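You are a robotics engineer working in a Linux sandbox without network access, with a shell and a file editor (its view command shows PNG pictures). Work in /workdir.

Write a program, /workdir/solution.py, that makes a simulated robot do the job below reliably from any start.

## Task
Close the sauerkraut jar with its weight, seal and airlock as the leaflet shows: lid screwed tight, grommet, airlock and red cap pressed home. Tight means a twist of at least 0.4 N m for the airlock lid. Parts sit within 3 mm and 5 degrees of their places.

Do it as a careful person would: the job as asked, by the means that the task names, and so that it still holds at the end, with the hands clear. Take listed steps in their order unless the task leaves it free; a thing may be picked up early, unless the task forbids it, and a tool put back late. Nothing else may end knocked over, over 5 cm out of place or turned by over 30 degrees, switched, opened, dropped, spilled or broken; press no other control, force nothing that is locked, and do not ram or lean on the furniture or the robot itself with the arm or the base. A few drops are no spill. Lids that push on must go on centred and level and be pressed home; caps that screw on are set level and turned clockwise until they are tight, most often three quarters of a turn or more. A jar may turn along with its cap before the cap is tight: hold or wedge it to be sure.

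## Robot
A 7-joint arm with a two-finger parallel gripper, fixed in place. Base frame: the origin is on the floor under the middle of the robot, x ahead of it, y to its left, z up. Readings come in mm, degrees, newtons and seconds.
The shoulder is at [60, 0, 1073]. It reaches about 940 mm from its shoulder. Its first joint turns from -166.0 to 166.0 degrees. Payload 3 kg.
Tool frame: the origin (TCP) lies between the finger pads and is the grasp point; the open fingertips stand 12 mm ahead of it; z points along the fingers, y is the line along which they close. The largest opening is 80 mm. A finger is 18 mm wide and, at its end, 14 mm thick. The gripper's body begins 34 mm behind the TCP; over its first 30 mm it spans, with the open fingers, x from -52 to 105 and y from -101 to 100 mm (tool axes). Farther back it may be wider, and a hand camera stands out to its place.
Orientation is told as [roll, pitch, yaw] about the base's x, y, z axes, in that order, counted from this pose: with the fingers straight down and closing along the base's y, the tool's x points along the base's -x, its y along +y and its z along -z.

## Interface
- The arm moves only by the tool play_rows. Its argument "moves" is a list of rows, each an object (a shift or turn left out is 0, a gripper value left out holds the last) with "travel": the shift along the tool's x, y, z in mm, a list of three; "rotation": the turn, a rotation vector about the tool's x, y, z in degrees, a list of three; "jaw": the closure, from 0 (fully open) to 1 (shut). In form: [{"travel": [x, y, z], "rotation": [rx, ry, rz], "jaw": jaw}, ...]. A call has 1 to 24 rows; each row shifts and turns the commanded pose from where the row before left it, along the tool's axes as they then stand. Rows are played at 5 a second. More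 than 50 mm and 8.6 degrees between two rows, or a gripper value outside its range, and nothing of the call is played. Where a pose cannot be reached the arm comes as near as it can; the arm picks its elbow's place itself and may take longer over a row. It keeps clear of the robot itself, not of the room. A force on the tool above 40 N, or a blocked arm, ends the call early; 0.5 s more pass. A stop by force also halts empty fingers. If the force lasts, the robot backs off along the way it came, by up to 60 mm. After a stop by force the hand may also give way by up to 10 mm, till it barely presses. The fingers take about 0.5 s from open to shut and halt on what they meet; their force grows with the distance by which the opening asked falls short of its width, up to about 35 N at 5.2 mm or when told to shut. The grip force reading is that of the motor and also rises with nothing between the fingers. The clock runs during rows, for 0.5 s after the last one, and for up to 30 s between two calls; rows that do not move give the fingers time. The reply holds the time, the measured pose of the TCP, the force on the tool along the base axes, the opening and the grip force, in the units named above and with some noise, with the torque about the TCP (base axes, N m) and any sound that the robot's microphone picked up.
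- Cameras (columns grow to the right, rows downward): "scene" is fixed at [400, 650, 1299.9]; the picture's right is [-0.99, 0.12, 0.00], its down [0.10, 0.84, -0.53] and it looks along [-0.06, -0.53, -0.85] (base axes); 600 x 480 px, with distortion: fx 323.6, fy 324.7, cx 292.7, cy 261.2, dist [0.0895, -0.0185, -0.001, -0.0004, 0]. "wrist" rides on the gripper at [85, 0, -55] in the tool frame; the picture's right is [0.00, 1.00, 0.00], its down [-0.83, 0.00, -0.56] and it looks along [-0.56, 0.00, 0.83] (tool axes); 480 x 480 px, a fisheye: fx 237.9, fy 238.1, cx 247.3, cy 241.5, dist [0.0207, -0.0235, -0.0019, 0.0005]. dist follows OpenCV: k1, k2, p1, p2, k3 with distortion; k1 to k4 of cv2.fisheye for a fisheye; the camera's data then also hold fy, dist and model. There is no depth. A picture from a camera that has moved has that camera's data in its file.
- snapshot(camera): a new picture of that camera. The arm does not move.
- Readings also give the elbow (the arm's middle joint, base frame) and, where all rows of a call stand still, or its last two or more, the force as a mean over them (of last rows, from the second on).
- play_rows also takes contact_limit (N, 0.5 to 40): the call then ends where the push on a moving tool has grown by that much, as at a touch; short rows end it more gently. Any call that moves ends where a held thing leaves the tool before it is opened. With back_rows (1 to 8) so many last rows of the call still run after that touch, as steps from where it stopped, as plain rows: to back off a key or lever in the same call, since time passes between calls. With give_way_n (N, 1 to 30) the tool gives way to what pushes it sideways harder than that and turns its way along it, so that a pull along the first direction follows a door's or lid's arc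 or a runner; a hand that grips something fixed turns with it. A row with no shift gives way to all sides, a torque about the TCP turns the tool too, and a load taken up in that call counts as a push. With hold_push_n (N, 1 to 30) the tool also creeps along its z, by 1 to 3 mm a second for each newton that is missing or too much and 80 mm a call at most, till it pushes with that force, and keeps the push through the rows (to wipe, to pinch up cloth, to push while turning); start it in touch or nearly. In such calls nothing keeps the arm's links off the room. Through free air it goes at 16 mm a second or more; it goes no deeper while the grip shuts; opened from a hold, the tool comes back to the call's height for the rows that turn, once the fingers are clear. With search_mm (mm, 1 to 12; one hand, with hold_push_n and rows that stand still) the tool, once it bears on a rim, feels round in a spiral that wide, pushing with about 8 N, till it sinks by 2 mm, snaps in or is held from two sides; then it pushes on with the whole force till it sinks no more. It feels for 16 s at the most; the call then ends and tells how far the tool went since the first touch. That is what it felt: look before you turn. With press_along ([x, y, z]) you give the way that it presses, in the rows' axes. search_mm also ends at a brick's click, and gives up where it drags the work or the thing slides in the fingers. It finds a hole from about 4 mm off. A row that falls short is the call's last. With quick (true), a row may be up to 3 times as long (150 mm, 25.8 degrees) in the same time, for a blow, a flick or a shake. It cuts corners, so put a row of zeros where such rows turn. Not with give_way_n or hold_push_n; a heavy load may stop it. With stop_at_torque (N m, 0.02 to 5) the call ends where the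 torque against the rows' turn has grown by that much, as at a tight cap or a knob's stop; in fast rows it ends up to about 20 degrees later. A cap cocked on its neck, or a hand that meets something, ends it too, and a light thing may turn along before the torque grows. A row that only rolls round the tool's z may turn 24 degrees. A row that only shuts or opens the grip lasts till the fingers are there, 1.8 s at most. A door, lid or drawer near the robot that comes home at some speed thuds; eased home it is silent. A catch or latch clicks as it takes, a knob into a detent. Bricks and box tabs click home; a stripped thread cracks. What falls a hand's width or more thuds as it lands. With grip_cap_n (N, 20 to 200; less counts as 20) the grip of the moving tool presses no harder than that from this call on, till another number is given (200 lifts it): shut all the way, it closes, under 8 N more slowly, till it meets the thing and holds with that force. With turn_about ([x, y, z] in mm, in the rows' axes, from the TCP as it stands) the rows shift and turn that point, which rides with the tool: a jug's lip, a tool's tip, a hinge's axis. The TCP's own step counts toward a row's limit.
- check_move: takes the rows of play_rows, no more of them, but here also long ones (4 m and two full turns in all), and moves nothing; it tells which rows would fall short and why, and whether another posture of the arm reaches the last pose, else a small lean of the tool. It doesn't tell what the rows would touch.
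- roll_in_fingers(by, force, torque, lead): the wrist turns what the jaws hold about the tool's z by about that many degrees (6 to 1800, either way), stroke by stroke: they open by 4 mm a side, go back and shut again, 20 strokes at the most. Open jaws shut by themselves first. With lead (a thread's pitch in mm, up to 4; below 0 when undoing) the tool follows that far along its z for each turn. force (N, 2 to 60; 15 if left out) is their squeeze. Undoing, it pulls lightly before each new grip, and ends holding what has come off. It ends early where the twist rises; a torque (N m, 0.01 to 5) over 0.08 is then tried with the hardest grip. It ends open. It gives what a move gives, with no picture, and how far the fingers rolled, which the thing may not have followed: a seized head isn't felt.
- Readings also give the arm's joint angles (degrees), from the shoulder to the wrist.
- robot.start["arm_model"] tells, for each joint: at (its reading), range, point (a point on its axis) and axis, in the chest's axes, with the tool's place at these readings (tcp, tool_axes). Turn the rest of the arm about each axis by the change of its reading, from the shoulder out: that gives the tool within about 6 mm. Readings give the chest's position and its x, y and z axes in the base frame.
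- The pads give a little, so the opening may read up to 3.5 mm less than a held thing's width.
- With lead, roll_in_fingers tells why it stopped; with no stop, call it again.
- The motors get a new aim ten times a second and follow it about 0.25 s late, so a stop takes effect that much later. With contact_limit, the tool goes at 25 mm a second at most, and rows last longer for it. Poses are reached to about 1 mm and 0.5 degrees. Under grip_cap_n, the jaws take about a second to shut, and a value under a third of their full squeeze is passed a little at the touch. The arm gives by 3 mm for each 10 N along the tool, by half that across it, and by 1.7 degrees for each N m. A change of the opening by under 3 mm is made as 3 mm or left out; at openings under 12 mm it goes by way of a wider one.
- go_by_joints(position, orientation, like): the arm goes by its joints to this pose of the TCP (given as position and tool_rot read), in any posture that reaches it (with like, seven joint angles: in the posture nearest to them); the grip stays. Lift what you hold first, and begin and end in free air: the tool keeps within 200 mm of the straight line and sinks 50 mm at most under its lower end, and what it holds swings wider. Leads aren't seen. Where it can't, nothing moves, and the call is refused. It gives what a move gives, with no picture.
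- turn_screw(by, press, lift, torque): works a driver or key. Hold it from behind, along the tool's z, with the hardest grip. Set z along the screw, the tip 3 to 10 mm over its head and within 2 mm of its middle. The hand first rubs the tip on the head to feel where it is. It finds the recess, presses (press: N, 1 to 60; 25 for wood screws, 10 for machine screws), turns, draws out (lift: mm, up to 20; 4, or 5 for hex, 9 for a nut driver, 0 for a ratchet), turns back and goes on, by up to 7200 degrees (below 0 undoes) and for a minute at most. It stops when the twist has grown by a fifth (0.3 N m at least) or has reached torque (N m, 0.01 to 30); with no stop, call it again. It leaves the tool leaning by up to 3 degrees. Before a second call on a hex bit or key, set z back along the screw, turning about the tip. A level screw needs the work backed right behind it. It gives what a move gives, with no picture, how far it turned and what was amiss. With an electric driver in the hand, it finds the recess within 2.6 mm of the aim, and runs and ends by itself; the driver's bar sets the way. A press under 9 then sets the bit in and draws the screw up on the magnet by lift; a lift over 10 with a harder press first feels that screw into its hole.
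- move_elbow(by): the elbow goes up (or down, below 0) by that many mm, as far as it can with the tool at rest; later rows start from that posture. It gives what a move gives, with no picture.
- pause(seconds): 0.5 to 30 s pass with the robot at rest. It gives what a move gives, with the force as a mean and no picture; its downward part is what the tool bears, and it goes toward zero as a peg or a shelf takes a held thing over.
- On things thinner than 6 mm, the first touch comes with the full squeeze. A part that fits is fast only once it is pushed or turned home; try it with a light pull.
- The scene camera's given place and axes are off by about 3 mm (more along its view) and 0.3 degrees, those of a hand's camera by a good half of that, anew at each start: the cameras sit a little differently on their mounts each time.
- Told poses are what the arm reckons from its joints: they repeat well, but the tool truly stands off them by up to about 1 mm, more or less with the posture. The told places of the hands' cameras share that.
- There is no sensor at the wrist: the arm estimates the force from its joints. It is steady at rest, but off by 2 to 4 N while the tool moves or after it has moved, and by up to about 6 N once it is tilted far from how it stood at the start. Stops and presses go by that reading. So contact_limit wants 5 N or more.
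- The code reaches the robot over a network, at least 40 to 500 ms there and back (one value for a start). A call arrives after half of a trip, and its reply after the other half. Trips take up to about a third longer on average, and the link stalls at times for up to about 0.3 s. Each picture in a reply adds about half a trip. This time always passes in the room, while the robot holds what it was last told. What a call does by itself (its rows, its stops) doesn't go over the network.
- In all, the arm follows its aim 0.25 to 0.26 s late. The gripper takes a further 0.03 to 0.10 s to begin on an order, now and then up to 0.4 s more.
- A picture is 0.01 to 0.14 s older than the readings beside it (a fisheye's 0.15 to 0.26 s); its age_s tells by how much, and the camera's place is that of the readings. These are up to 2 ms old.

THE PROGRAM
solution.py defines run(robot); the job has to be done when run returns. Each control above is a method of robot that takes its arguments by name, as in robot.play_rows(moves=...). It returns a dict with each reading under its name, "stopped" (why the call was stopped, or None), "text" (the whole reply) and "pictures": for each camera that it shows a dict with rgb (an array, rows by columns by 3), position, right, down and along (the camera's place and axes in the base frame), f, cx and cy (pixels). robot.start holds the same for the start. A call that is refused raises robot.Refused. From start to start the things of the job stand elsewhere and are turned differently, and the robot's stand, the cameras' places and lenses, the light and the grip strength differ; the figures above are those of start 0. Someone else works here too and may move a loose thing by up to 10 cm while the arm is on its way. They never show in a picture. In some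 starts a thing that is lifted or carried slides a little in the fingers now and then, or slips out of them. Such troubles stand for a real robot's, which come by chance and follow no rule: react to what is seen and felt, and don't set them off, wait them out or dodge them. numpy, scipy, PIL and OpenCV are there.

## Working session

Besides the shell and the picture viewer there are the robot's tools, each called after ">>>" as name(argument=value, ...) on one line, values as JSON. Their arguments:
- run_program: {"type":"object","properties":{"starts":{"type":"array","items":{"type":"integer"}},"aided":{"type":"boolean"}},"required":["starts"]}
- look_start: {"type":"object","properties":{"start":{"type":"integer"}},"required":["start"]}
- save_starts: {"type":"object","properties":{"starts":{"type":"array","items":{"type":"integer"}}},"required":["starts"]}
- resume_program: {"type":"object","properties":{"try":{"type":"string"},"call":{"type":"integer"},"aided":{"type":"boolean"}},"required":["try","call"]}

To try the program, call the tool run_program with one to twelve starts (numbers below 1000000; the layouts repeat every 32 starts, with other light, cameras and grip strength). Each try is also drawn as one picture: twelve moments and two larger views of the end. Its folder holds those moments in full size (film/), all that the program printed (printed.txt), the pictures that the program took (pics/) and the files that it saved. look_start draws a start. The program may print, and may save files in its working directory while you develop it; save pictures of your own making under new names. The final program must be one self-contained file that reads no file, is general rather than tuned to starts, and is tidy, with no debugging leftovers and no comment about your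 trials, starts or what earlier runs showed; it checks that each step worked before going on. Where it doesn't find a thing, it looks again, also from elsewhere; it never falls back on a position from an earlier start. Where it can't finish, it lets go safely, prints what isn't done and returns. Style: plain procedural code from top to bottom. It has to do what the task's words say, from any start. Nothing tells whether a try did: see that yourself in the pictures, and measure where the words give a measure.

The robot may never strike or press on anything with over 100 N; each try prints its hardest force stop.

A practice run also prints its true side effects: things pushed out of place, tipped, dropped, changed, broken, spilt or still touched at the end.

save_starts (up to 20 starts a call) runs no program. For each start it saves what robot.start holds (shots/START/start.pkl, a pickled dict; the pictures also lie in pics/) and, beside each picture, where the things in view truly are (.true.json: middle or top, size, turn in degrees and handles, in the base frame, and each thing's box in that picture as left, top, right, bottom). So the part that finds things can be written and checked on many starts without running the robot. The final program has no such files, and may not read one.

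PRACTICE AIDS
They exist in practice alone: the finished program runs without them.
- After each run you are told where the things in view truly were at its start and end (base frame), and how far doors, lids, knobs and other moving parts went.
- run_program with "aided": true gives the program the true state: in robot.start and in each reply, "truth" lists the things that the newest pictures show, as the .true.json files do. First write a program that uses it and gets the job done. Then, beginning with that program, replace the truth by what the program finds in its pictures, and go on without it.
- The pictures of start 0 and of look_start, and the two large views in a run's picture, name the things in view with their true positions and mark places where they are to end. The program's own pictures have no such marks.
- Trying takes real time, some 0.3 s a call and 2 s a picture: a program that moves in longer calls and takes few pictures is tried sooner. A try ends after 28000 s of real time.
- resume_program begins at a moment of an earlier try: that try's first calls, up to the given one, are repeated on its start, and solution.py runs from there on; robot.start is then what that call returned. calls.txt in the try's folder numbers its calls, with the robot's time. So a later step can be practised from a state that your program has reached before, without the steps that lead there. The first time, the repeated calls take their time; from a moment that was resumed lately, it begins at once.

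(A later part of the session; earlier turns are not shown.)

View /workdir/runs/058_start7207/film.png

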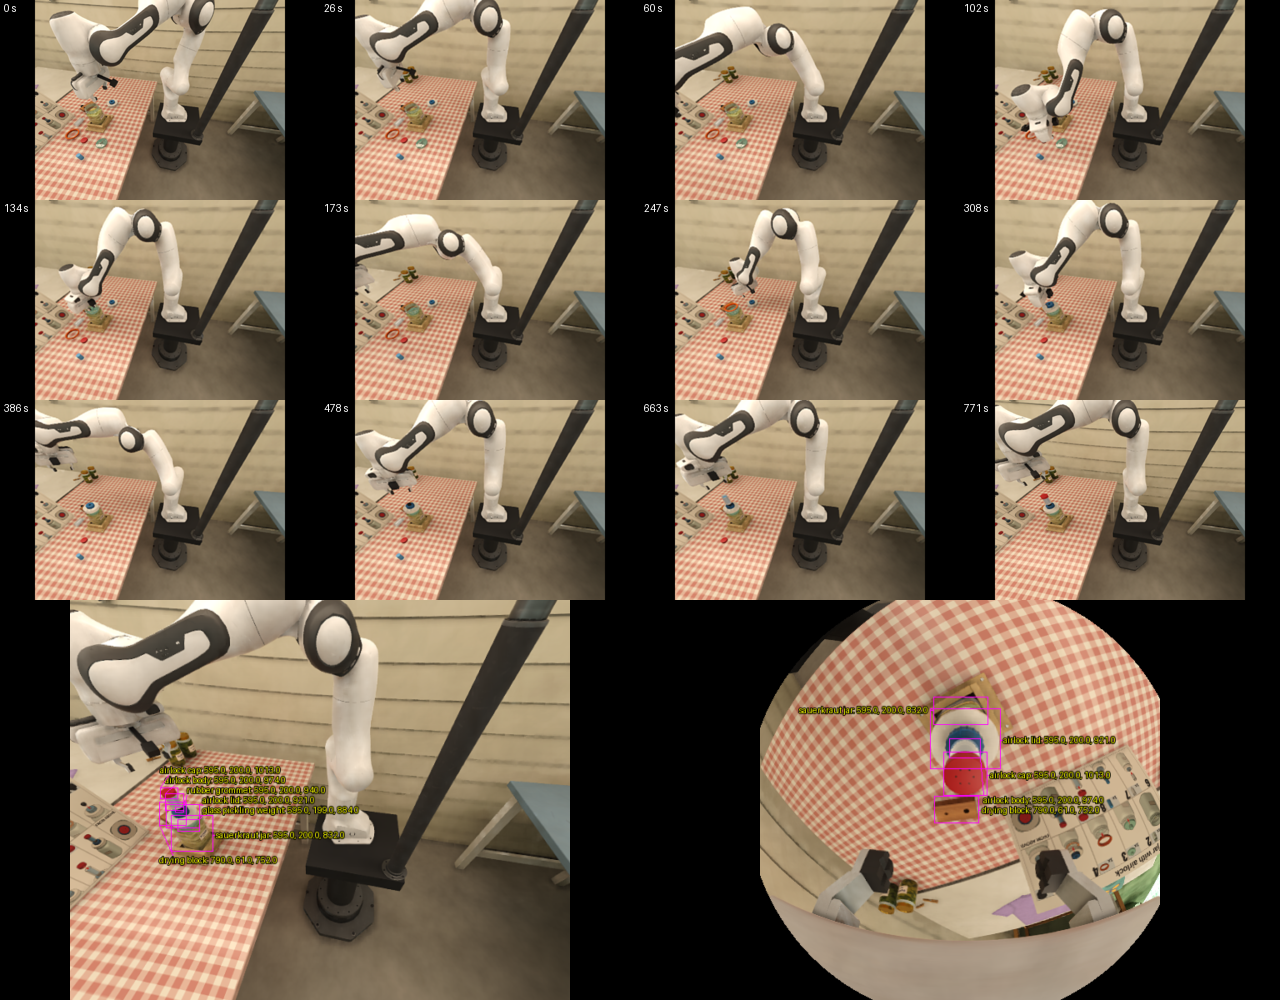

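```bash
cd /workdir && ls && wc -l solution.py p*.py && cat build.sh && ls runs | tail -30
```

```text
build.sh
cache.py
cam.py
data.py
dev.py
dev0.py
edit.py
ex0.py
ex1.py
ex2.py
ex3.py
ex4.py
ex5.py
ex6.py
ex_state.py
final.py
kin0.py
lg.sh
lib0.py
log.py
mkres.py
mont.py
off.py
offp.py
p1_base.py
p2_plan.py
p3_vision.py
p4_steps.py
pics
res.sh
rl.sh
runs
shots
show.py
solution.py
start0
stat1.py
stat2.py
t1.py
t10.py
t11.py
t2.py
t20.py
t21.py
t22.py
t23.py
t24.py
t3.py
t30.py
t31.py
t32.py
t33.py
t34.py
t35.py
t36.py
t37.py
t38.py
t39.py
t4.py
t40.py
t41.py
t42.py
t43.py
t5.py
t50.py
t51.py
t52.py
t53.py
t54.py
t55.py
t56.py
t57.py
t58.py
t59.py
t6.py
t60.py
t61.py
t62.py
t63.py
t7.py
t8.py
t9.py
tmp
  1407 solution.py
   146 p1_base.py
   259 p2_plan.py
   382 p3_vision.py
   620 p4_steps.py
  2814 total
cd /workdir; cat p1_base.py p2_plan.py p3_vision.py p4_steps.py > final.py
if [ "$1" = final ]; then cp final.py solution.py; else cat final.py log.py $1 > solution.py; fi; python -c "import solution"
051_start169
052_start180
053_start173
054_start169
055_start183
056_start183
057_start200
057_start201
057_start202
057_start203
057_start204
057_start205
057_start207
057_start208
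057_start220
057_start226
057_start227
057_start238
058_start10259
058_start11284
058_start12309
058_start13334
058_start14359
058_start3009
058_start4132
058_start5157
058_start6182
058_start7207
058_start8209
058_start9234
```

```bash
cd /workdir && ls runs/058_start7207 && cat runs/058_start7207/printed.txt && ls runs/058_start7207/pics | head -150 && ls runs/058_start7207/film
```

```text
calls.txt
film
film.png
pics
printed.txt
solution.py
weight: 1.5 mm, 1 degrees from its place
seal: 0.0 mm, 0 degrees from its place
lid: tight at 1.19 N m
lid: 0.8 mm, 1 degrees from its place
grommet: 0.4 mm, 5 degrees from its place
body: 1.0 mm, 0 degrees from its place
float: 0.7 mm, 0 degrees from its place
cap: 0.5 mm, 5 degrees from its place
The jar is closed
000_scene.json
000_scene.png
000_wrist.json
000_wrist.png
006_wrist.json
006_wrist.png
010_wrist.json
010_wrist.png
015_wrist.json
015_wrist.png
020_wrist.json
020_wrist.png
027_wrist.json
027_wrist.png
030_wrist.json
030_wrist.png
034_wrist.json
034_wrist.png
038_wrist.json
038_wrist.png
044_wrist.json
044_wrist.png
049_wrist.json
049_wrist.png
054_wrist.json
054_wrist.png
061_wrist.json
061_wrist.png
068_wrist.json
068_wrist.png
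077_wrist.json
077_wrist.png
082_wrist.json
082_wrist.png
090_wrist.json
090_wrist.png
106_wrist.json
106_wrist.png
112_wrist.json
112_wrist.png
119_wrist.json
119_wrist.png
126_wrist.json
126_wrist.png
134_wrist.json
134_wrist.png
144_wrist.json
144_wrist.png
158_wrist.json
158_wrist.png
163_wrist.json
163_wrist.png
170_wrist.json
170_wrist.png
177_wrist.json
177_wrist.png
185_wrist.json
185_wrist.png
189_wrist.json
189_wrist.png
197_wrist.json
197_wrist.png
210_wrist.json
210_wrist.png
215_wrist.json
215_wrist.png
250_wrist.json
250_wrist.png
256_wrist.json
256_wrist.png
262_wrist.json
262_wrist.png
269_wrist.json
269_wrist.png
277_wrist.json
277_wrist.png
282_wrist.json
282_wrist.png
289_wrist.json
289_wrist.png
302_wrist.json
302_wrist.png
307_wrist.json
307_wrist.png
325_wrist.json
325_wrist.png
331_wrist.json
331_wrist.png
337_wrist.json
337_wrist.png
343_wrist.json
343_wrist.png
352_wrist.json
352_wrist.png
374_wrist.json
374_wrist.png
379_wrist.json
379_wrist.png
397_wrist.json
397_wrist.png
402_wrist.json
402_wrist.png
409_wrist.json
409_wrist.png
415_wrist.json
415_wrist.png
422_wrist.json
422_wrist.png
427_wrist.json
427_wrist.png
434_wrist.json
434_wrist.png
446_wrist.json
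446_wrist.png
452_wrist.json
452_wrist.png
458_wrist.json
458_wrist.png
464_wrist.json
464_wrist.png
473_wrist.json
473_wrist.png
477_wrist.json
477_wrist.png
484_wrist.json
484_wrist.png
497_wrist.json
497_wrist.png
502_wrist.json
502_wrist.png
519_wrist.json
519_wrist.png
523_wrist.json
523_wrist.png
00_0s.png
01_26s.png
02_60s.png
03_102s.png
04_134s.png
05_173s.png
06_247s.png
07_308s.png
08_386s.png
09_478s.png
10_663s.png
11_771s.png
```

```bash
cd /workdir && cat p4_steps.py
```

```text
# ---------------------------------------------------------------- looking around

def jar_bearing():
    return azimuth(room.jar - arm.points[0])


def look_from(bearing, distance, yaw, height=TRAVEL):
    """Take a picture from high up; bearing and distance count from the shoulder."""
    place = arm.points[0] * [1, 1, 0] + distance * heading(bearing) + height * UP
    go_to([(place - back * heading(bearing), tool_axes(bearing + yaw + side), back / 4 + abs(side) / 2)
           for back in (0, 50, 100) for side in (0, -30, 30)], 80)
    return snapshot()


def sweep_for_jar():
    views = []
    for bearings, distance in (([-30, 10, 50, 90], 480), ([-60, -15, 30, 75, 110], 620)):
        if azimuth(tool_pose()[0]) > 30:
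            bearings.reverse()
        views += [look_from(bearing, distance, 0, 1150) for bearing in bearings]
        balance(views)
        room.jar = find_jar(views)
        if room.jar is not None:
            return views
    raise Trouble("the jar is nowhere to be seen")


def circle_jar():
    """Calibrate the camera and measure the jar's place, from four sides."""
    bearing = jar_bearing()
    go_to([(room.jar + (RIM + 120) * UP, tool_axes(bearing), 0)], 80)
    for yaws in ((-90, 0, 90, 180), (180, 90, 0, -90)):
        views = []
        for yaw in yaws:
            travel(room.jar + (RIM + 60) * UP, tool_axes(bearing + yaw))
            views.append(snapshot())
        calibrate(views)
        rim = fit("jar", pose(room.jar), views, (20, 20, 0.5, 0, 0, 0), 25)
        rim = fit("jar", rim, views, (5, 5, 4, 0, 0, 0), 4)
        room.jar = np.array([*rim.foot[:2], TABLE])
        if rim.score > 0.22:
            # The cloth's pattern leaves the scale open; the jar's height settles it.
            stretch = RIM / (RIM + rim.foot[2] - TABLE) - 1
            camera.error[:3] += stretch * (views[0].eye - room.jar) @ views[0].axes
            return views
    raise Trouble("the jar's rim is not where it should be")


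def survey():
    """Find the jar, and map the parts and all else on the table."""
    set_jaws(80)
    views = sweep_for_jar() + circle_jar()
    views += [look_from(jar_bearing() + side, 700, 180 - side) for side in (-22, 0, 22)]
    for view in views:
        aim(view)
    map_room(views)
    room.parts = find_parts(list(SHAPES), views)


def look_at(spot, line=0 * UP):
    """Take close pictures of a spot from two sides, if possible along a line."""
    go_overhead()
    set_jaws(80)
    views = []
    for _ in range(2):
        poses = []
        for height, lean, yaw in product((110, 160, 220, 290), (0, 15, -15, 30), range(0, 360, 30)):
            axes = tool_axes(yaw, lean)
            place = spot - height * axes[:, 2]
            eye = place + axes @ camera.mount
            if spot[2] < TABLE + 100 and behind_jar(eye, spot + 20 * unit(room.jar - spot), stack_top()):
                continue
            alike = sum(np.exp(-angle_between(unit(eye - spot), unit(view.eye - spot)) / 30) for view in views)
            poses.append((place, axes, height / 8 + abs(lean) / 4 + 50 * alike - 40 * abs(unit(eye - spot) @ line)))
        go_to(poses, 80)
        views.append(snapshot())
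    return views


def loose_parts():
    return [name for name in SHAPES if name not in room.fitted]


def over_jar(point):
    return np.linalg.norm((point - room.jar)[:2]) < 55 and point[2] > TABLE + 100


def see_on_jar(name):
    """The part's pose if it shows at or near its seat, else None. The jar's place follows what is fixed to it."""
    views = look_at(middle(name, seat(name)))
    shown, tip = ("float's top", 0) if name == "float" else (name, 3)
    part = fit(shown, seat(name), views, (6, 6, 8, 2 * tip, 2 * tip, 0), 12)
    part = fit(shown, part, views, (3, 3, 3, tip, tip, 0), 4)
    if part.score < LEEWAY[name][0]:
        return None
    if name in ("seal", "lid", "grommet", "body") and in_place(name, part):
        room.jar[:2] = fit(name, seat(name), views, (3, 3, 5, 0, 0, 0), 6).foot[:2]
    return part


def see_on_table(name, spot):
    """The part's pose if close pictures show it at or near this spot, else None."""
    for _ in range(3):
        views = look_at(spot)
        found = find_parts(loose_parts(), views, np.linalg.norm(map_points(0) - spot, axis=-1) < 170)
        room.parts.update({other: part for other, part in found.items()
                           if part.score > 0.6 and np.linalg.norm(middle(other, part) - spot) < 120})
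        part = found.get(name)
        if part is None or part.score < (0.2 if name == "weight" else 0.33):
            return None
        shift, spot = np.linalg.norm(middle(name, part) - spot), middle(name, part)
        if shift < 45 and name in CUPS:
            return open_end_as_foot(name, part, views if part.axis[2] > 0.7 else look_at(spot, part.axis))
        if shift < 45:
            return part
    return None


def locate(name):
    """Measure a part from close by. Where it is not as expected, search the table and the top of the jar."""
    for distance, yaw in ((700, 150), (450, 0), (600, -80), (None, None)):
        if name in room.parts:
            spot = middle(name, room.parts.pop(name))
            part = see_on_jar(name) if over_jar(spot) else see_on_table(name, spot)
            if part is not None:
                room.parts[name] = part
                return part
        if distance is not None:
            views = [look_from(jar_bearing() + side, distance, yaw) for side in (-40, -14, 14, 40)]
            part = find_parts([name], views).get(name)
            room.parts[name] = part if part is not None and part.score > 0.25 else seat(name)
    room.parts.pop(name, None)
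    raise Trouble(f"the {name} is nowhere to be seen")


def in_place(name, part):
    _, aside, above, tilt = LEEWAY[name]
    offset = middle(name, part) - middle(name, seat(name))
    return np.linalg.norm(offset[:2]) < aside and -8 < offset[2] < above and angle_between(part.axis, UP) < tilt


# ---------------------------------------------------------------- picking up

def clear_of_table(places, axes, opening, floor):
    """Raise grips until the open fingers clear the floor. Also returns how far the pads then reach below the aim."""
    lift = np.maximum(floor + abs(axes[..., 2, :]) @ [9, opening / 2 + 14, 12] - places[..., 2], 0)
    return places + lift[..., None] * UP, abs(axes[..., 2, :]) @ [9, 0, 12] - lift


def grips(name, part, opening, shifts):
    """Poses for taking a part from which it can also be put on, with costs.

    A lean is the angle between the fingers and the part's axis; a shift moves the pads sideways on the part.
    """
    frame = turn(UP, azimuth(part.axis)) @ turn([0, 1, 0], angle_between(part.axis, UP))
    most = {"weight": 25, "seal": 40, "lid": 40, "body": 90}.get(name, 60)
    poses = []
    for lean, yaw, shift in product(np.arange(-90, 91, 7.5), range(0, 360, 15), shifts):
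        own = tool_axes(yaw, lean)
        axes = frame @ own
        slant, slope = angle_between(axes[:, 2], -UP), abs(axes[2, 1])
        if abs(lean) > most or slant > 50 or slope > 0.3:
            continue
        offset = (GRIPS[name][0] + abs(own[2]) @ [9, 0, 12]) * UP + (37 * own[:, 1] if name == "seal" else 0)
        place = part.foot + frame @ offset + shift * unit(np.cross(UP, axes[:, 1]))
        place, depth = clear_of_table(place, axes, opening, TABLE + 1.5)
        if depth > 4:
            poses.append((place, axes, 0.5 * abs(lean) + 0.01 * slant ** 2 + 40 * slope + 8 * (shift != 0)))
    if not poses:
        return []
    places, axes, costs = columns(poses)
    later = hand_gap(room.jar + (RESTS[name][0] + 3) * UP + (places - part.foot) @ frame, frame.T @ axes,
                     hand_balls(GRIPS[name][1]), obstacles(name, loose=False))
    return [(places[k], axes[k], costs[k] + 20 * np.exp(-later[k] / 5)) for k in np.flatnonzero(later > 0)]


def wrong_tilt(name, uprightness):
    """How far a part is from the way it lies best: the body flat, all others upright."""
    return abs(np.degrees(np.arccos(np.clip(uprightness, -1, 1))) - 90 * (name == "body"))


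def tilt_left(name, part, places, axes):
    """For each grip, how near the hand can bring the part to its best tilt with the part on the table."""
    balls, left = hand_balls(80), []
    for lean in range(-90, 91, 5):
        up = tool_axes(0, lean)[2]
        height = (axes @ up * places).sum(axis=1) - lowest(name, part, axes @ up)
        lacking = (balls[:, 3] - balls[:, :3] @ up).max() - height
        left.append(wrong_tilt(name, axes @ up @ part.axis) + np.maximum(lacking, 0))
    return np.min(left, axis=0)


def bulk_width(name, part):
    """The seal is taken by its wall, unless it has to be turned over: then a finger inside would hook it."""
    return {"weight": 69, "seal": 72 if part.axis[2] < -0.7 else GRIPS["seal"][1]}.get(name, GRIPS[name][1])


def rough_grips(name, part, opening, shifts):
    """Random poses for taking a part by its bulk, only to set it down better."""
    width = bulk_width(name, part)
    spans = [180, 55, 15, max(min(width / 5, 8), 2 * max(shifts))]
    yaw, lean, roll, shift = dice.uniform(-1, 1, (4, 20000, 1)) * np.reshape(spans, (4, 1, 1))
    axes = tool_axes(yaw, lean) @ turn([1, 0, 0], roll)
    across, along = axes[:, :, 1], axes[:, :, 2]
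    bulk = part.foot + np.mean(max(OUTLINES[name])[1:3]) * part.axis
    places = bulk + 37 * (width < 10) * across + shift * np.cross(UP, across)
    places, depth = clear_of_table(places, axes, opening, TABLE + (4.5 if width > 70 else 1.5))
    too_deep = np.maximum((along * places).sum(axis=1) - lowest(name, part, along) - 30, 0)
    places -= too_deep[:, None] * along
    askew = abs(across @ part.axis) * (0.2 if name == "grommet" else 1)
    costs = 3 * np.maximum(tilt_left(name, part, places, axes), 10) + 0.3 * angle_between(along, -part.axis)
    costs += 3 * too_deep + 8 * np.maximum(6 - depth, 0) + 100 * askew + 2 * abs(roll[:, 0]) + 1.5 * abs(shift[:, 0])
    return [(places[k], axes[k], costs[k]) for k in np.flatnonzero(askew < 0.2)]


def ways_to_grip(name, part, kind):
    """Routes to a kind of grip on the part, each with the opening that it allows; the best first."""
    width = bulk_width(name, part) if kind is rough_grips else GRIPS[name][1]
    shift, found = 14 if name == "body" else 4, []
    for opening, shifts, extra in ((min(width + 18, 80), [0], 0), (width + 7, [0, -shift, shift], 15)):
        for route in plan(kind(name, part, opening, shifts), hand_balls(opening), obstacles(name), 45):
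            route.opening, route.width, route.cost = opening, width, route.cost + extra
            found.append(route)
        if found and found[0].gap > 6:
            break
    return sorted(found, key=lambda route: route.cost)


def slides(name, part):
    """Shifts over the cloth, with costs, that would give the hand more room to grip a part."""
    solids, opening = obstacles(name), GRIPS[name][1] + 18
    takes = grips(name, part, opening, [0])
    if not takes:
        opening = min(bulk_width(name, part) + 18, 80)
        takes = sorted(rough_grips(name, part, opening, [0]), key=lambda take: take[2])[:200]
    if not takes or over_jar(middle(name, part)):
        return []
    places, axes, _ = columns(takes)
    core = np.array([[*(part.foot + end * part.axis), radius] for radius, *ends, _ in SHAPES[name] for end in ends])
    rolling = 30 * (name in ("body", "float") and part.axis[2] < 0.5)
    found = []
    for side, far in product(range(0, 360, 15), (25, 50, 80, 120, 160)):
        path = np.linspace(0, far, 9)[:, None] * heading(azimuth(part.axis) + side)
        beside = (gaps(core[:, :3] + path[:, None], solids, -np.inf) - core[:, 3]).min(axis=1)
        if beside.min() > min(beside[0], 0) - 3 and room.cloth[cell_of(middle(name, part) + path[-1])]:
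            there = np.minimum(hand_gap(places + path[-1], axes, hand_balls(opening), solids),
                               wrist_gap(places + path[-1], axes, solids))
            cramped = max(25 - np.sort(there)[-4:].mean(), 0)
            found.append((path[-1], far / 8 + 2.5 * cramped + rolling * abs(heading(side)[1])))
    return found


def touches(name, part, ways, opening):
    """Random poses from which a finger can move a part these ways: behind it, or on top of a flat one."""
    count, centre = len(ways), middle(name, part)
    axes = tool_axes(dice.uniform(0, 360, (count, 1)), dice.uniform(-45, 45, (count, 1)))
    finger = abs(np.einsum("ni,nij->nj", ways, axes)) @ [9, 7 if opening else 14, 0]
    tips = centre + (lowest(name, part, ways) - ways @ centre - finger - 8)[:, None] * ways
    tips[:, 2] = dice.uniform(lowest(name, part) + 3, centre[2] + 1, count).clip(max=lowest(name, part) + 12)
    radius, _, top, _ = dice.choice(SHAPES[name], count).T
    drags = (radius >= 20) & (part.axis[2] > 0.95) & (dice.random(count) < 0.5)
    tops = part.foot + (top + 3)[:, None] * UP + (radius - 8)[:, None] * dice.permutation(ways)
    tips = np.where(drags[:, None], tops, tips) + 9 * abs(axes[:, 2, :1]) * UP
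    side = dice.choice([-1, 1], (count, 1)) * (opening / 2 + 7 if opening else 0)
    return tips - 12 * axes[:, :, 2] + side * axes[:, :, 1], axes, drags


def ways_to_shove(name, part):
    """Routes to the part, each with a stroke that then slides it to a roomier place; the best first."""
    solids, found, options = obstacles(name), [], slides(name, part)
    for opening in (0, 80) if options else ():
        shifts, costs = columns([options[k] for k in dice.integers(len(options), size=12000)])
        places, axes, drags = touches(name, part, unit(shifts), opening)
        balls = hand_balls(opening)
        least = np.min([hand_gap(places + share * shifts, axes, balls, solids) for share in (0, 0.5, 1)], axis=0)
        costs += 25 * drags + opening / 8 + 60 * (1 + axes[:, 2, 2]) + tightness(least)
        free = np.flatnonzero(least > 0)
        routes = plan([(places[k], axes[k], costs[k]) for k in free], balls, obstacles(), 45, most=200)
        for route in routes:
            route.shift, route.drags, route.opening = shifts[free[route.choice]], drags[free[route.choice]], opening
        if routes:
            joints, ends, axes = columns([(route.joints, route.place + route.shift, route.axes) for route in routes])
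            found += [route for route, gap in zip(routes, follow(joints, ends, axes, balls, solids, 10)[1]) if gap > 0]
    return sorted(found, key=lambda route: route.cost)


def approach(name, route):
    move(route.place, route.axes, step=5, contact_limit=7)
    if np.linalg.norm(tool_pose()[0] - route.place) > 4:
        travel(route.hover, step=10)
        raise Trouble(f"the fingers met something on their way to the {name}")


def shove(name, part):
    """Slide a part that cannot be gripped where it lies."""
    route = take_route(ways_to_shove(name, part))
    set_jaws(route.opening)
    approach(name, route)
    if route.drags:
        rise(-7, step=2, contact_limit=6)
        move(tool_pose()[0] + route.shift, step=5, hold_push_n=6, press_along=(-route.axes[2]).tolist())
    else:
        move(route.place + route.shift + 8 * unit(route.shift), step=5, contact_limit=10)
    room.parts[name] = pose(part.foot + (tool_pose()[0] - route.place) * [1, 1, 0], part.axis)
    if not route.drags:
        move(tool_pose()[0] - 5 * unit(route.shift), step=5)
    travel(tool_pose()[0] + route.hover - route.place, step=5, contact_limit=8)


def in_room(held):
    place, axes = tool_pose()
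    return pose(place + axes @ held.foot, axes @ held.axis)


def in_hand(part):
    place, axes = tool_pose()
    return pose((part.foot - place) @ axes, part.axis @ axes)


def holding():
    return now.held is not None and now.reply["opening"] > 0.6


def carry(name, goal, axes=None, **options):
    travel(goal, axes, **options)
    if not holding():
        raise Trouble(f"the {name} slipped out of the fingers")


def see_held(name, guess):
    """How a picture shows the part in the fingers, or None. The body is too clear to show there."""
    if name == "body":
        return None
    slack = (3, 1, 4, 5, 5, 0) if name == "seal" else (1.2, 0, 5, 0, 3, 0)
    seen = fit(name, in_room(guess), [snapshot()], slack, 9, tool_pose()[1])
    return in_hand(seen) if seen.score > 0.4 else None


def watch_for_slide(name):
    """Compare the held part with how it should look, and allow for any slide."""
    gripped, before = now.gripped
    seen = see_held(name, gripped)
    if seen is None or before is None:
        return
    slide, tip = middle(name, seen) - middle(name, before), least_turn(before.axis, seen.axis)
    if name == "seal" or np.linalg.norm(slide) > 2 or angle_between(before.axis, seen.axis) > 3:
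        axis = tip @ gripped.axis
        now.held = pose(middle(name, gripped) + slide - length(name) / 2 * axis, axis)


def pick(name, part, routes):
    route = take_route(routes)
    set_jaws(route.opening)
    seen = fit(name, part, [snapshot()], (2, 2, 0.3, 0, 0, 3))
    if seen.score < 0.25 or np.linalg.norm(middle(name, seen) - middle(name, part)) > 4:
        raise Trouble(f"the {name} has moved")
    approach(name, route)
    squash = {"grommet": 13, "seal": 0.87 * route.width}.get(name, 4)
    if not -squash < set_jaws(0) - route.width < 3:
        set_jaws(route.opening)
        travel(route.hover, step=10)
        raise Trouble(f"the fingers missed the {name}")
    now.held = in_hand(part)
    if name != "seal":
        axis = unit(now.held.axis * [1, 0, 1])
        now.held = pose((middle(name, now.held) - length(name) / 2 * axis) * [1, 0, 1], axis)
    now.gripped = now.held, now.held if name == "seal" else see_held(name, now.held)
    carry(name, route.hover, step=8)


def let_go(name, opening, way_out):
    set_jaws(opening)
    room.parts[name], now.held = in_room(now.held), None
    travel(tool_pose()[0] + way_out, step=10)


def put_down(name):
    """Set the held part on a free patch of the table, as nearly upright as the hand allows; the body is laid flat."""
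    spots = map_points(0)[::8, ::8][cv2.erode(np.uint8(room.cloth), disc(60))[::8, ::8] > 0]
    costs = abs(np.linalg.norm(spots[:, :2], axis=1) - 620) / 8 + np.linalg.norm(spots - room.jar, axis=1) / 20
    costs += 200 * np.exp(-gaps(spots, obstacles(name), floor=-np.inf) / 50)
    poses = []
    for yaw, lean in product(range(0, 360, 30), range(-90, 91, 5)):
        axes = tool_axes(yaw, lean)
        part = pose(axes @ now.held.foot, axes @ now.held.axis)
        place = -middle(name, part) * [1, 1, 0] - lowest(name, part) * UP
        poses += [(spots[k] + place + drop * UP, axes, costs[k] + 5 * wrong_tilt(name, part.axis[2]) + 5 * drop)
                  for k in np.argsort(costs)[:8] for drop in (3, 7, 12)]
    route = go_to(poses, 80, 75, name, "slanted")
    carry(name, route.place + 3 * UP, step=10)
    rise(-6, step=2, contact_limit=6)
    let_go(name, 30 if now.reply["opening"] < 10 else 80, route.hover - route.place)


# ---------------------------------------------------------------- putting on

def tool_for(height, axes):
    """The tool's pose, near these axes, that holds the part upright over the jar with its foot at this height."""
    axes = least_turn(axes @ now.held.axis, UP) @ axes
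    return room.jar + height * UP - axes @ now.held.foot, axes


def push(force, **options):
    """Press straight down with this force."""
    act("play_rows", moves=[{}] * 8, hold_push_n=force, press_along=(-tool_pose()[1][2]).tolist(), **options)


def held_height():
    return in_room(now.held).foot[2] - TABLE


def put_on(name):
    """Bring the held part over the jar, lower it into its opening and let go."""
    rest, slack, rim = RESTS[name]
    go_overhead()
    upright = tool_for(0, tool_pose()[1])[1]
    poses = [(*tool_for(rest + 3, turn(UP, yaw) @ upright), 0) for yaw in range(0, 360, 15)]
    go_to(poses, now.reply["opening"], rim + 25 - rest, name)
    watch_for_slide(name)
    for height in (rim + 14, rim + 9):
        carry(name, *tool_for(height, tool_pose()[1]), step=10)
    act("pause", seconds=0.5)
    move(*tool_for(rest - 6, tool_pose()[1]), step=2, contact_limit=6)
    if holding() and held_height() > rest + slack:
        push(28 if name == "grommet" else 8, search_mm=5)
        if name != "grommet":
            rise(min(0, rest - 6 - held_height()), step=2, contact_limit=6)
    if not holding():
        raise Trouble(f"the {name} slipped out of the fingers")
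    if abs(held_height() - rest) > slack and not snapped(name):
        raise Trouble(f"the {name} did not go in")
    let_go(name, GRIPS[name][1] + {"weight": 6, "seal": 10}.get(name, 15), 30 * UP)


def snapped(name):
    return name in PUSH_FITS and now.snaps > PUSH_FITS.index(name)


def press_home(name):
    """Press on a push fit with the fingertips until it and all below it have snapped."""
    opening = 18 if name == "body" else 0
    home = room.jar + (SEATS[name] + length(name) + 12) * UP
    route = go_to([(home + 3 * UP, tool_axes(yaw), 0) for yaw in range(0, 360, 30)], opening, 20, name)
    set_jaws(opening)
    for aside, extra in (((0, 0), 0), ((1, -1), 2), ((-1, 1), 3), ((-1, -1), 3)):
        travel(home + [*aside, 12], route.axes, step=10)
        rise(-16, step=2, contact_limit=6)
        for force in (12, 18, 24, 30):
            if not snapped(name):
                push(force, give_way_n=1)
        for _ in range(extra):
            if not snapped(name):
                rise(-1.2)
        height = tool_pose()[0][2] - home[2]
        push(2, give_way_n=1)
        rise(10, step=3)
        if snapped(name):
            return
    if abs(height) > 2:
        raise Trouble(f"the {name} does not go home")
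    print(f"The {name} is down on its seat, but no snap was heard")
    now.snaps = PUSH_FITS.index(name) + 1


def walk_float(part):
    """With a fingertip on the float's top, swivel it toward the middle about one edge of its foot."""
    inward = unit((room.jar - part.foot) * [1, 1, 0])
    top = room.jar + (SEATS["float"] + length("float") + 12) * UP - 2 * inward
    poses = [(top + 12 * UP - 15 * axes[:, 1], axes, 0) for axes in map(tool_axes, range(0, 360, 30))]
    route = go_to(poses, 16, 10, "float")
    set_jaws(16)
    travel(route.place, route.axes)
    rise(-16, step=2, contact_limit=5)
    if abs(tool_pose()[0][2] - top[2]) < 3:
        edge = np.cross(UP, inward) @ route.axes
        push(5)
        act("play_rows", moves=[{"travel": edge.tolist()}] + [{"rotation": [0, 0, -2.5]}] * 8,
            hold_push_n=5, turn_about=(9 * edge + [0, 15, 0]).tolist())
    rise(17, step=3)


def centre_float(part):
    """The float drops the last bit and may bounce aside."""
    for _ in range(6):
        if part is None or np.linalg.norm((part.foot - room.jar)[:2]) < 1.3:
            break
        walk_float(part)
        part = see_on_jar("float")
    return part


def twist():
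    return -now.reply["torque"][2]


def turn_lid():
    """One clockwise stroke. Returns the greatest twist that the lid has taken."""
    free, most = twist(), 0
    set_jaws(0)
    if abs(now.reply["opening"] - GRIPS["lid"][1]) > 4:
        raise Trouble("the fingers missed the lid")
    rows = int(min(now.reply["joints allow a turn about the tool's z of"][0] - 30, 240) // 10)
    if act("play_rows", moves=[{"rotation": [0, 0, 10]}] * rows, hold_push_n=5, stop_at_torque=0.3)["stopped"]:
        for _ in range(16):
            act("play_rows", moves=[{"rotation": [0, 0, 1.5 if most < 0.55 else 1.0]}])
            most = max(most, abs(twist() - free))
            if most > 0.8:
                break
    return most


def screw_lid(lid):
    """Turn the lid, stroke by stroke, until it is tight."""
    opening, height = GRIPS["lid"][1] + 16, lid.foot[2] + GRIPS["lid"][0] + 12
    yaws = [jar_bearing() + yaw for yaw in (180, 150, 120)]
    go_to([(room.jar + (height - TABLE) * UP, tool_axes(yaw), 5 * k) for k, yaw in enumerate(yaws)], opening, 30, "lid")
    set_jaws(opening)
    firm = 0
    for _ in range(8):
        move(np.array([*room.jar[:2], height]), tool_axes(azimuth(-tool_pose()[1][:, 0])), step=5, contact_limit=7)
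        most = turn_lid()
        height = tool_pose()[0][2]
        set_jaws(opening)
        travel(tool_pose()[0] + 25 * UP, step=10)
        firm += most > 0.6
        if most > 0.8 or firm > 1:
            print(f"lid: tight at {most:.2f} N m")
            return
        back = -now.reply["joints allow a turn about the tool's z of"][1] - 25
        act("play_rows", moves=[{"rotation": [0, 0, -20]}] * int(np.clip(back // 20, 1, 13)))
    raise Trouble("the lid does not get tight")


# ---------------------------------------------------------------- the job

def fasten(name, part):
    """Screw or press a part home, and see that it has come down to its seat."""
    if name == "lid":
        screw_lid(part)
    elif not snapped(name):
        press_home(name)
    part = see_on_jar(name)
    if part is not None and part.foot[2] > seat(name).foot[2] + 5:
        raise Trouble(f"the {name} stands too high")
    return part


def report(name, part):
    if part is None:
        print(f"{name}: put on, but not made out afterwards")
    else:
        offset = np.linalg.norm(middle(name, part) - middle(name, seat(name)))
        print(f"{name}: {offset:.1f} mm, {angle_between(part.axis, UP):.0f} degrees from its place")


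def back_off(name):
    """After trouble, empty the hand safely and draw it back."""
    try:
        if holding():
            put_down(name)
        elif now.held is not None:
            lost = middle(name, in_room(now.held))
            room.parts[name] = seat(name) if over_jar(lost) else pose([*lost[:2], TABLE])
            now.held = None
            set_jaws(GRIPS[name][1] + 6)
        go_overhead()
    except (Trouble, now.robot.Refused) as trouble:
        print(f"While backing off: {trouble}")


def assemble(name):
    """Look, act and look again until the part is on the jar and fast. Returns whether it is."""
    misses = 0
    for _ in range(12):
        try:
            if holding():
                put_on(name)
            part = seat(name) if snapped(name) else locate(name)
            if in_place(name, part):
                if name == "lid" or name in PUSH_FITS:
                    part = fasten(name, part)
                elif name == "float":
                    part = centre_float(part)
                report(name, part)
                return True
            go_overhead()
            misses += 1
            for kind, finish in [(grips, put_on), (rough_grips, put_down)][max((misses - 1) % 4 - 1, 0):]:
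                routes = ways_to_grip(name, part, kind)
                if routes:
                    pick(name, part, routes)
                    misses = 0
                    finish(name)
                    break
            else:
                shove(name, part)
        except (Trouble, now.robot.Refused) as trouble:
            print(f"Trouble with the {name}: {trouble}")
            back_off(name)
    return False


def run(robot):
    now.robot, now.reply = robot, robot.start
    learn_arm(robot.start)
    place, axes = tool_pose()
    camera.mount = (robot.start["pictures"]["wrist"]["position"] - place) @ axes
    try:
        survey()
        for name in SHAPES:
            if not assemble(name):
                break
            room.fitted.append(name)
            room.parts.pop(name, None)
        go_overhead()
    except (Trouble, robot.Refused) as trouble:
        print(f"Stopped: {trouble}")
    print(f"Not done: {', '.join(loose_parts())}" if loose_parts() else "The jar is closed")
```

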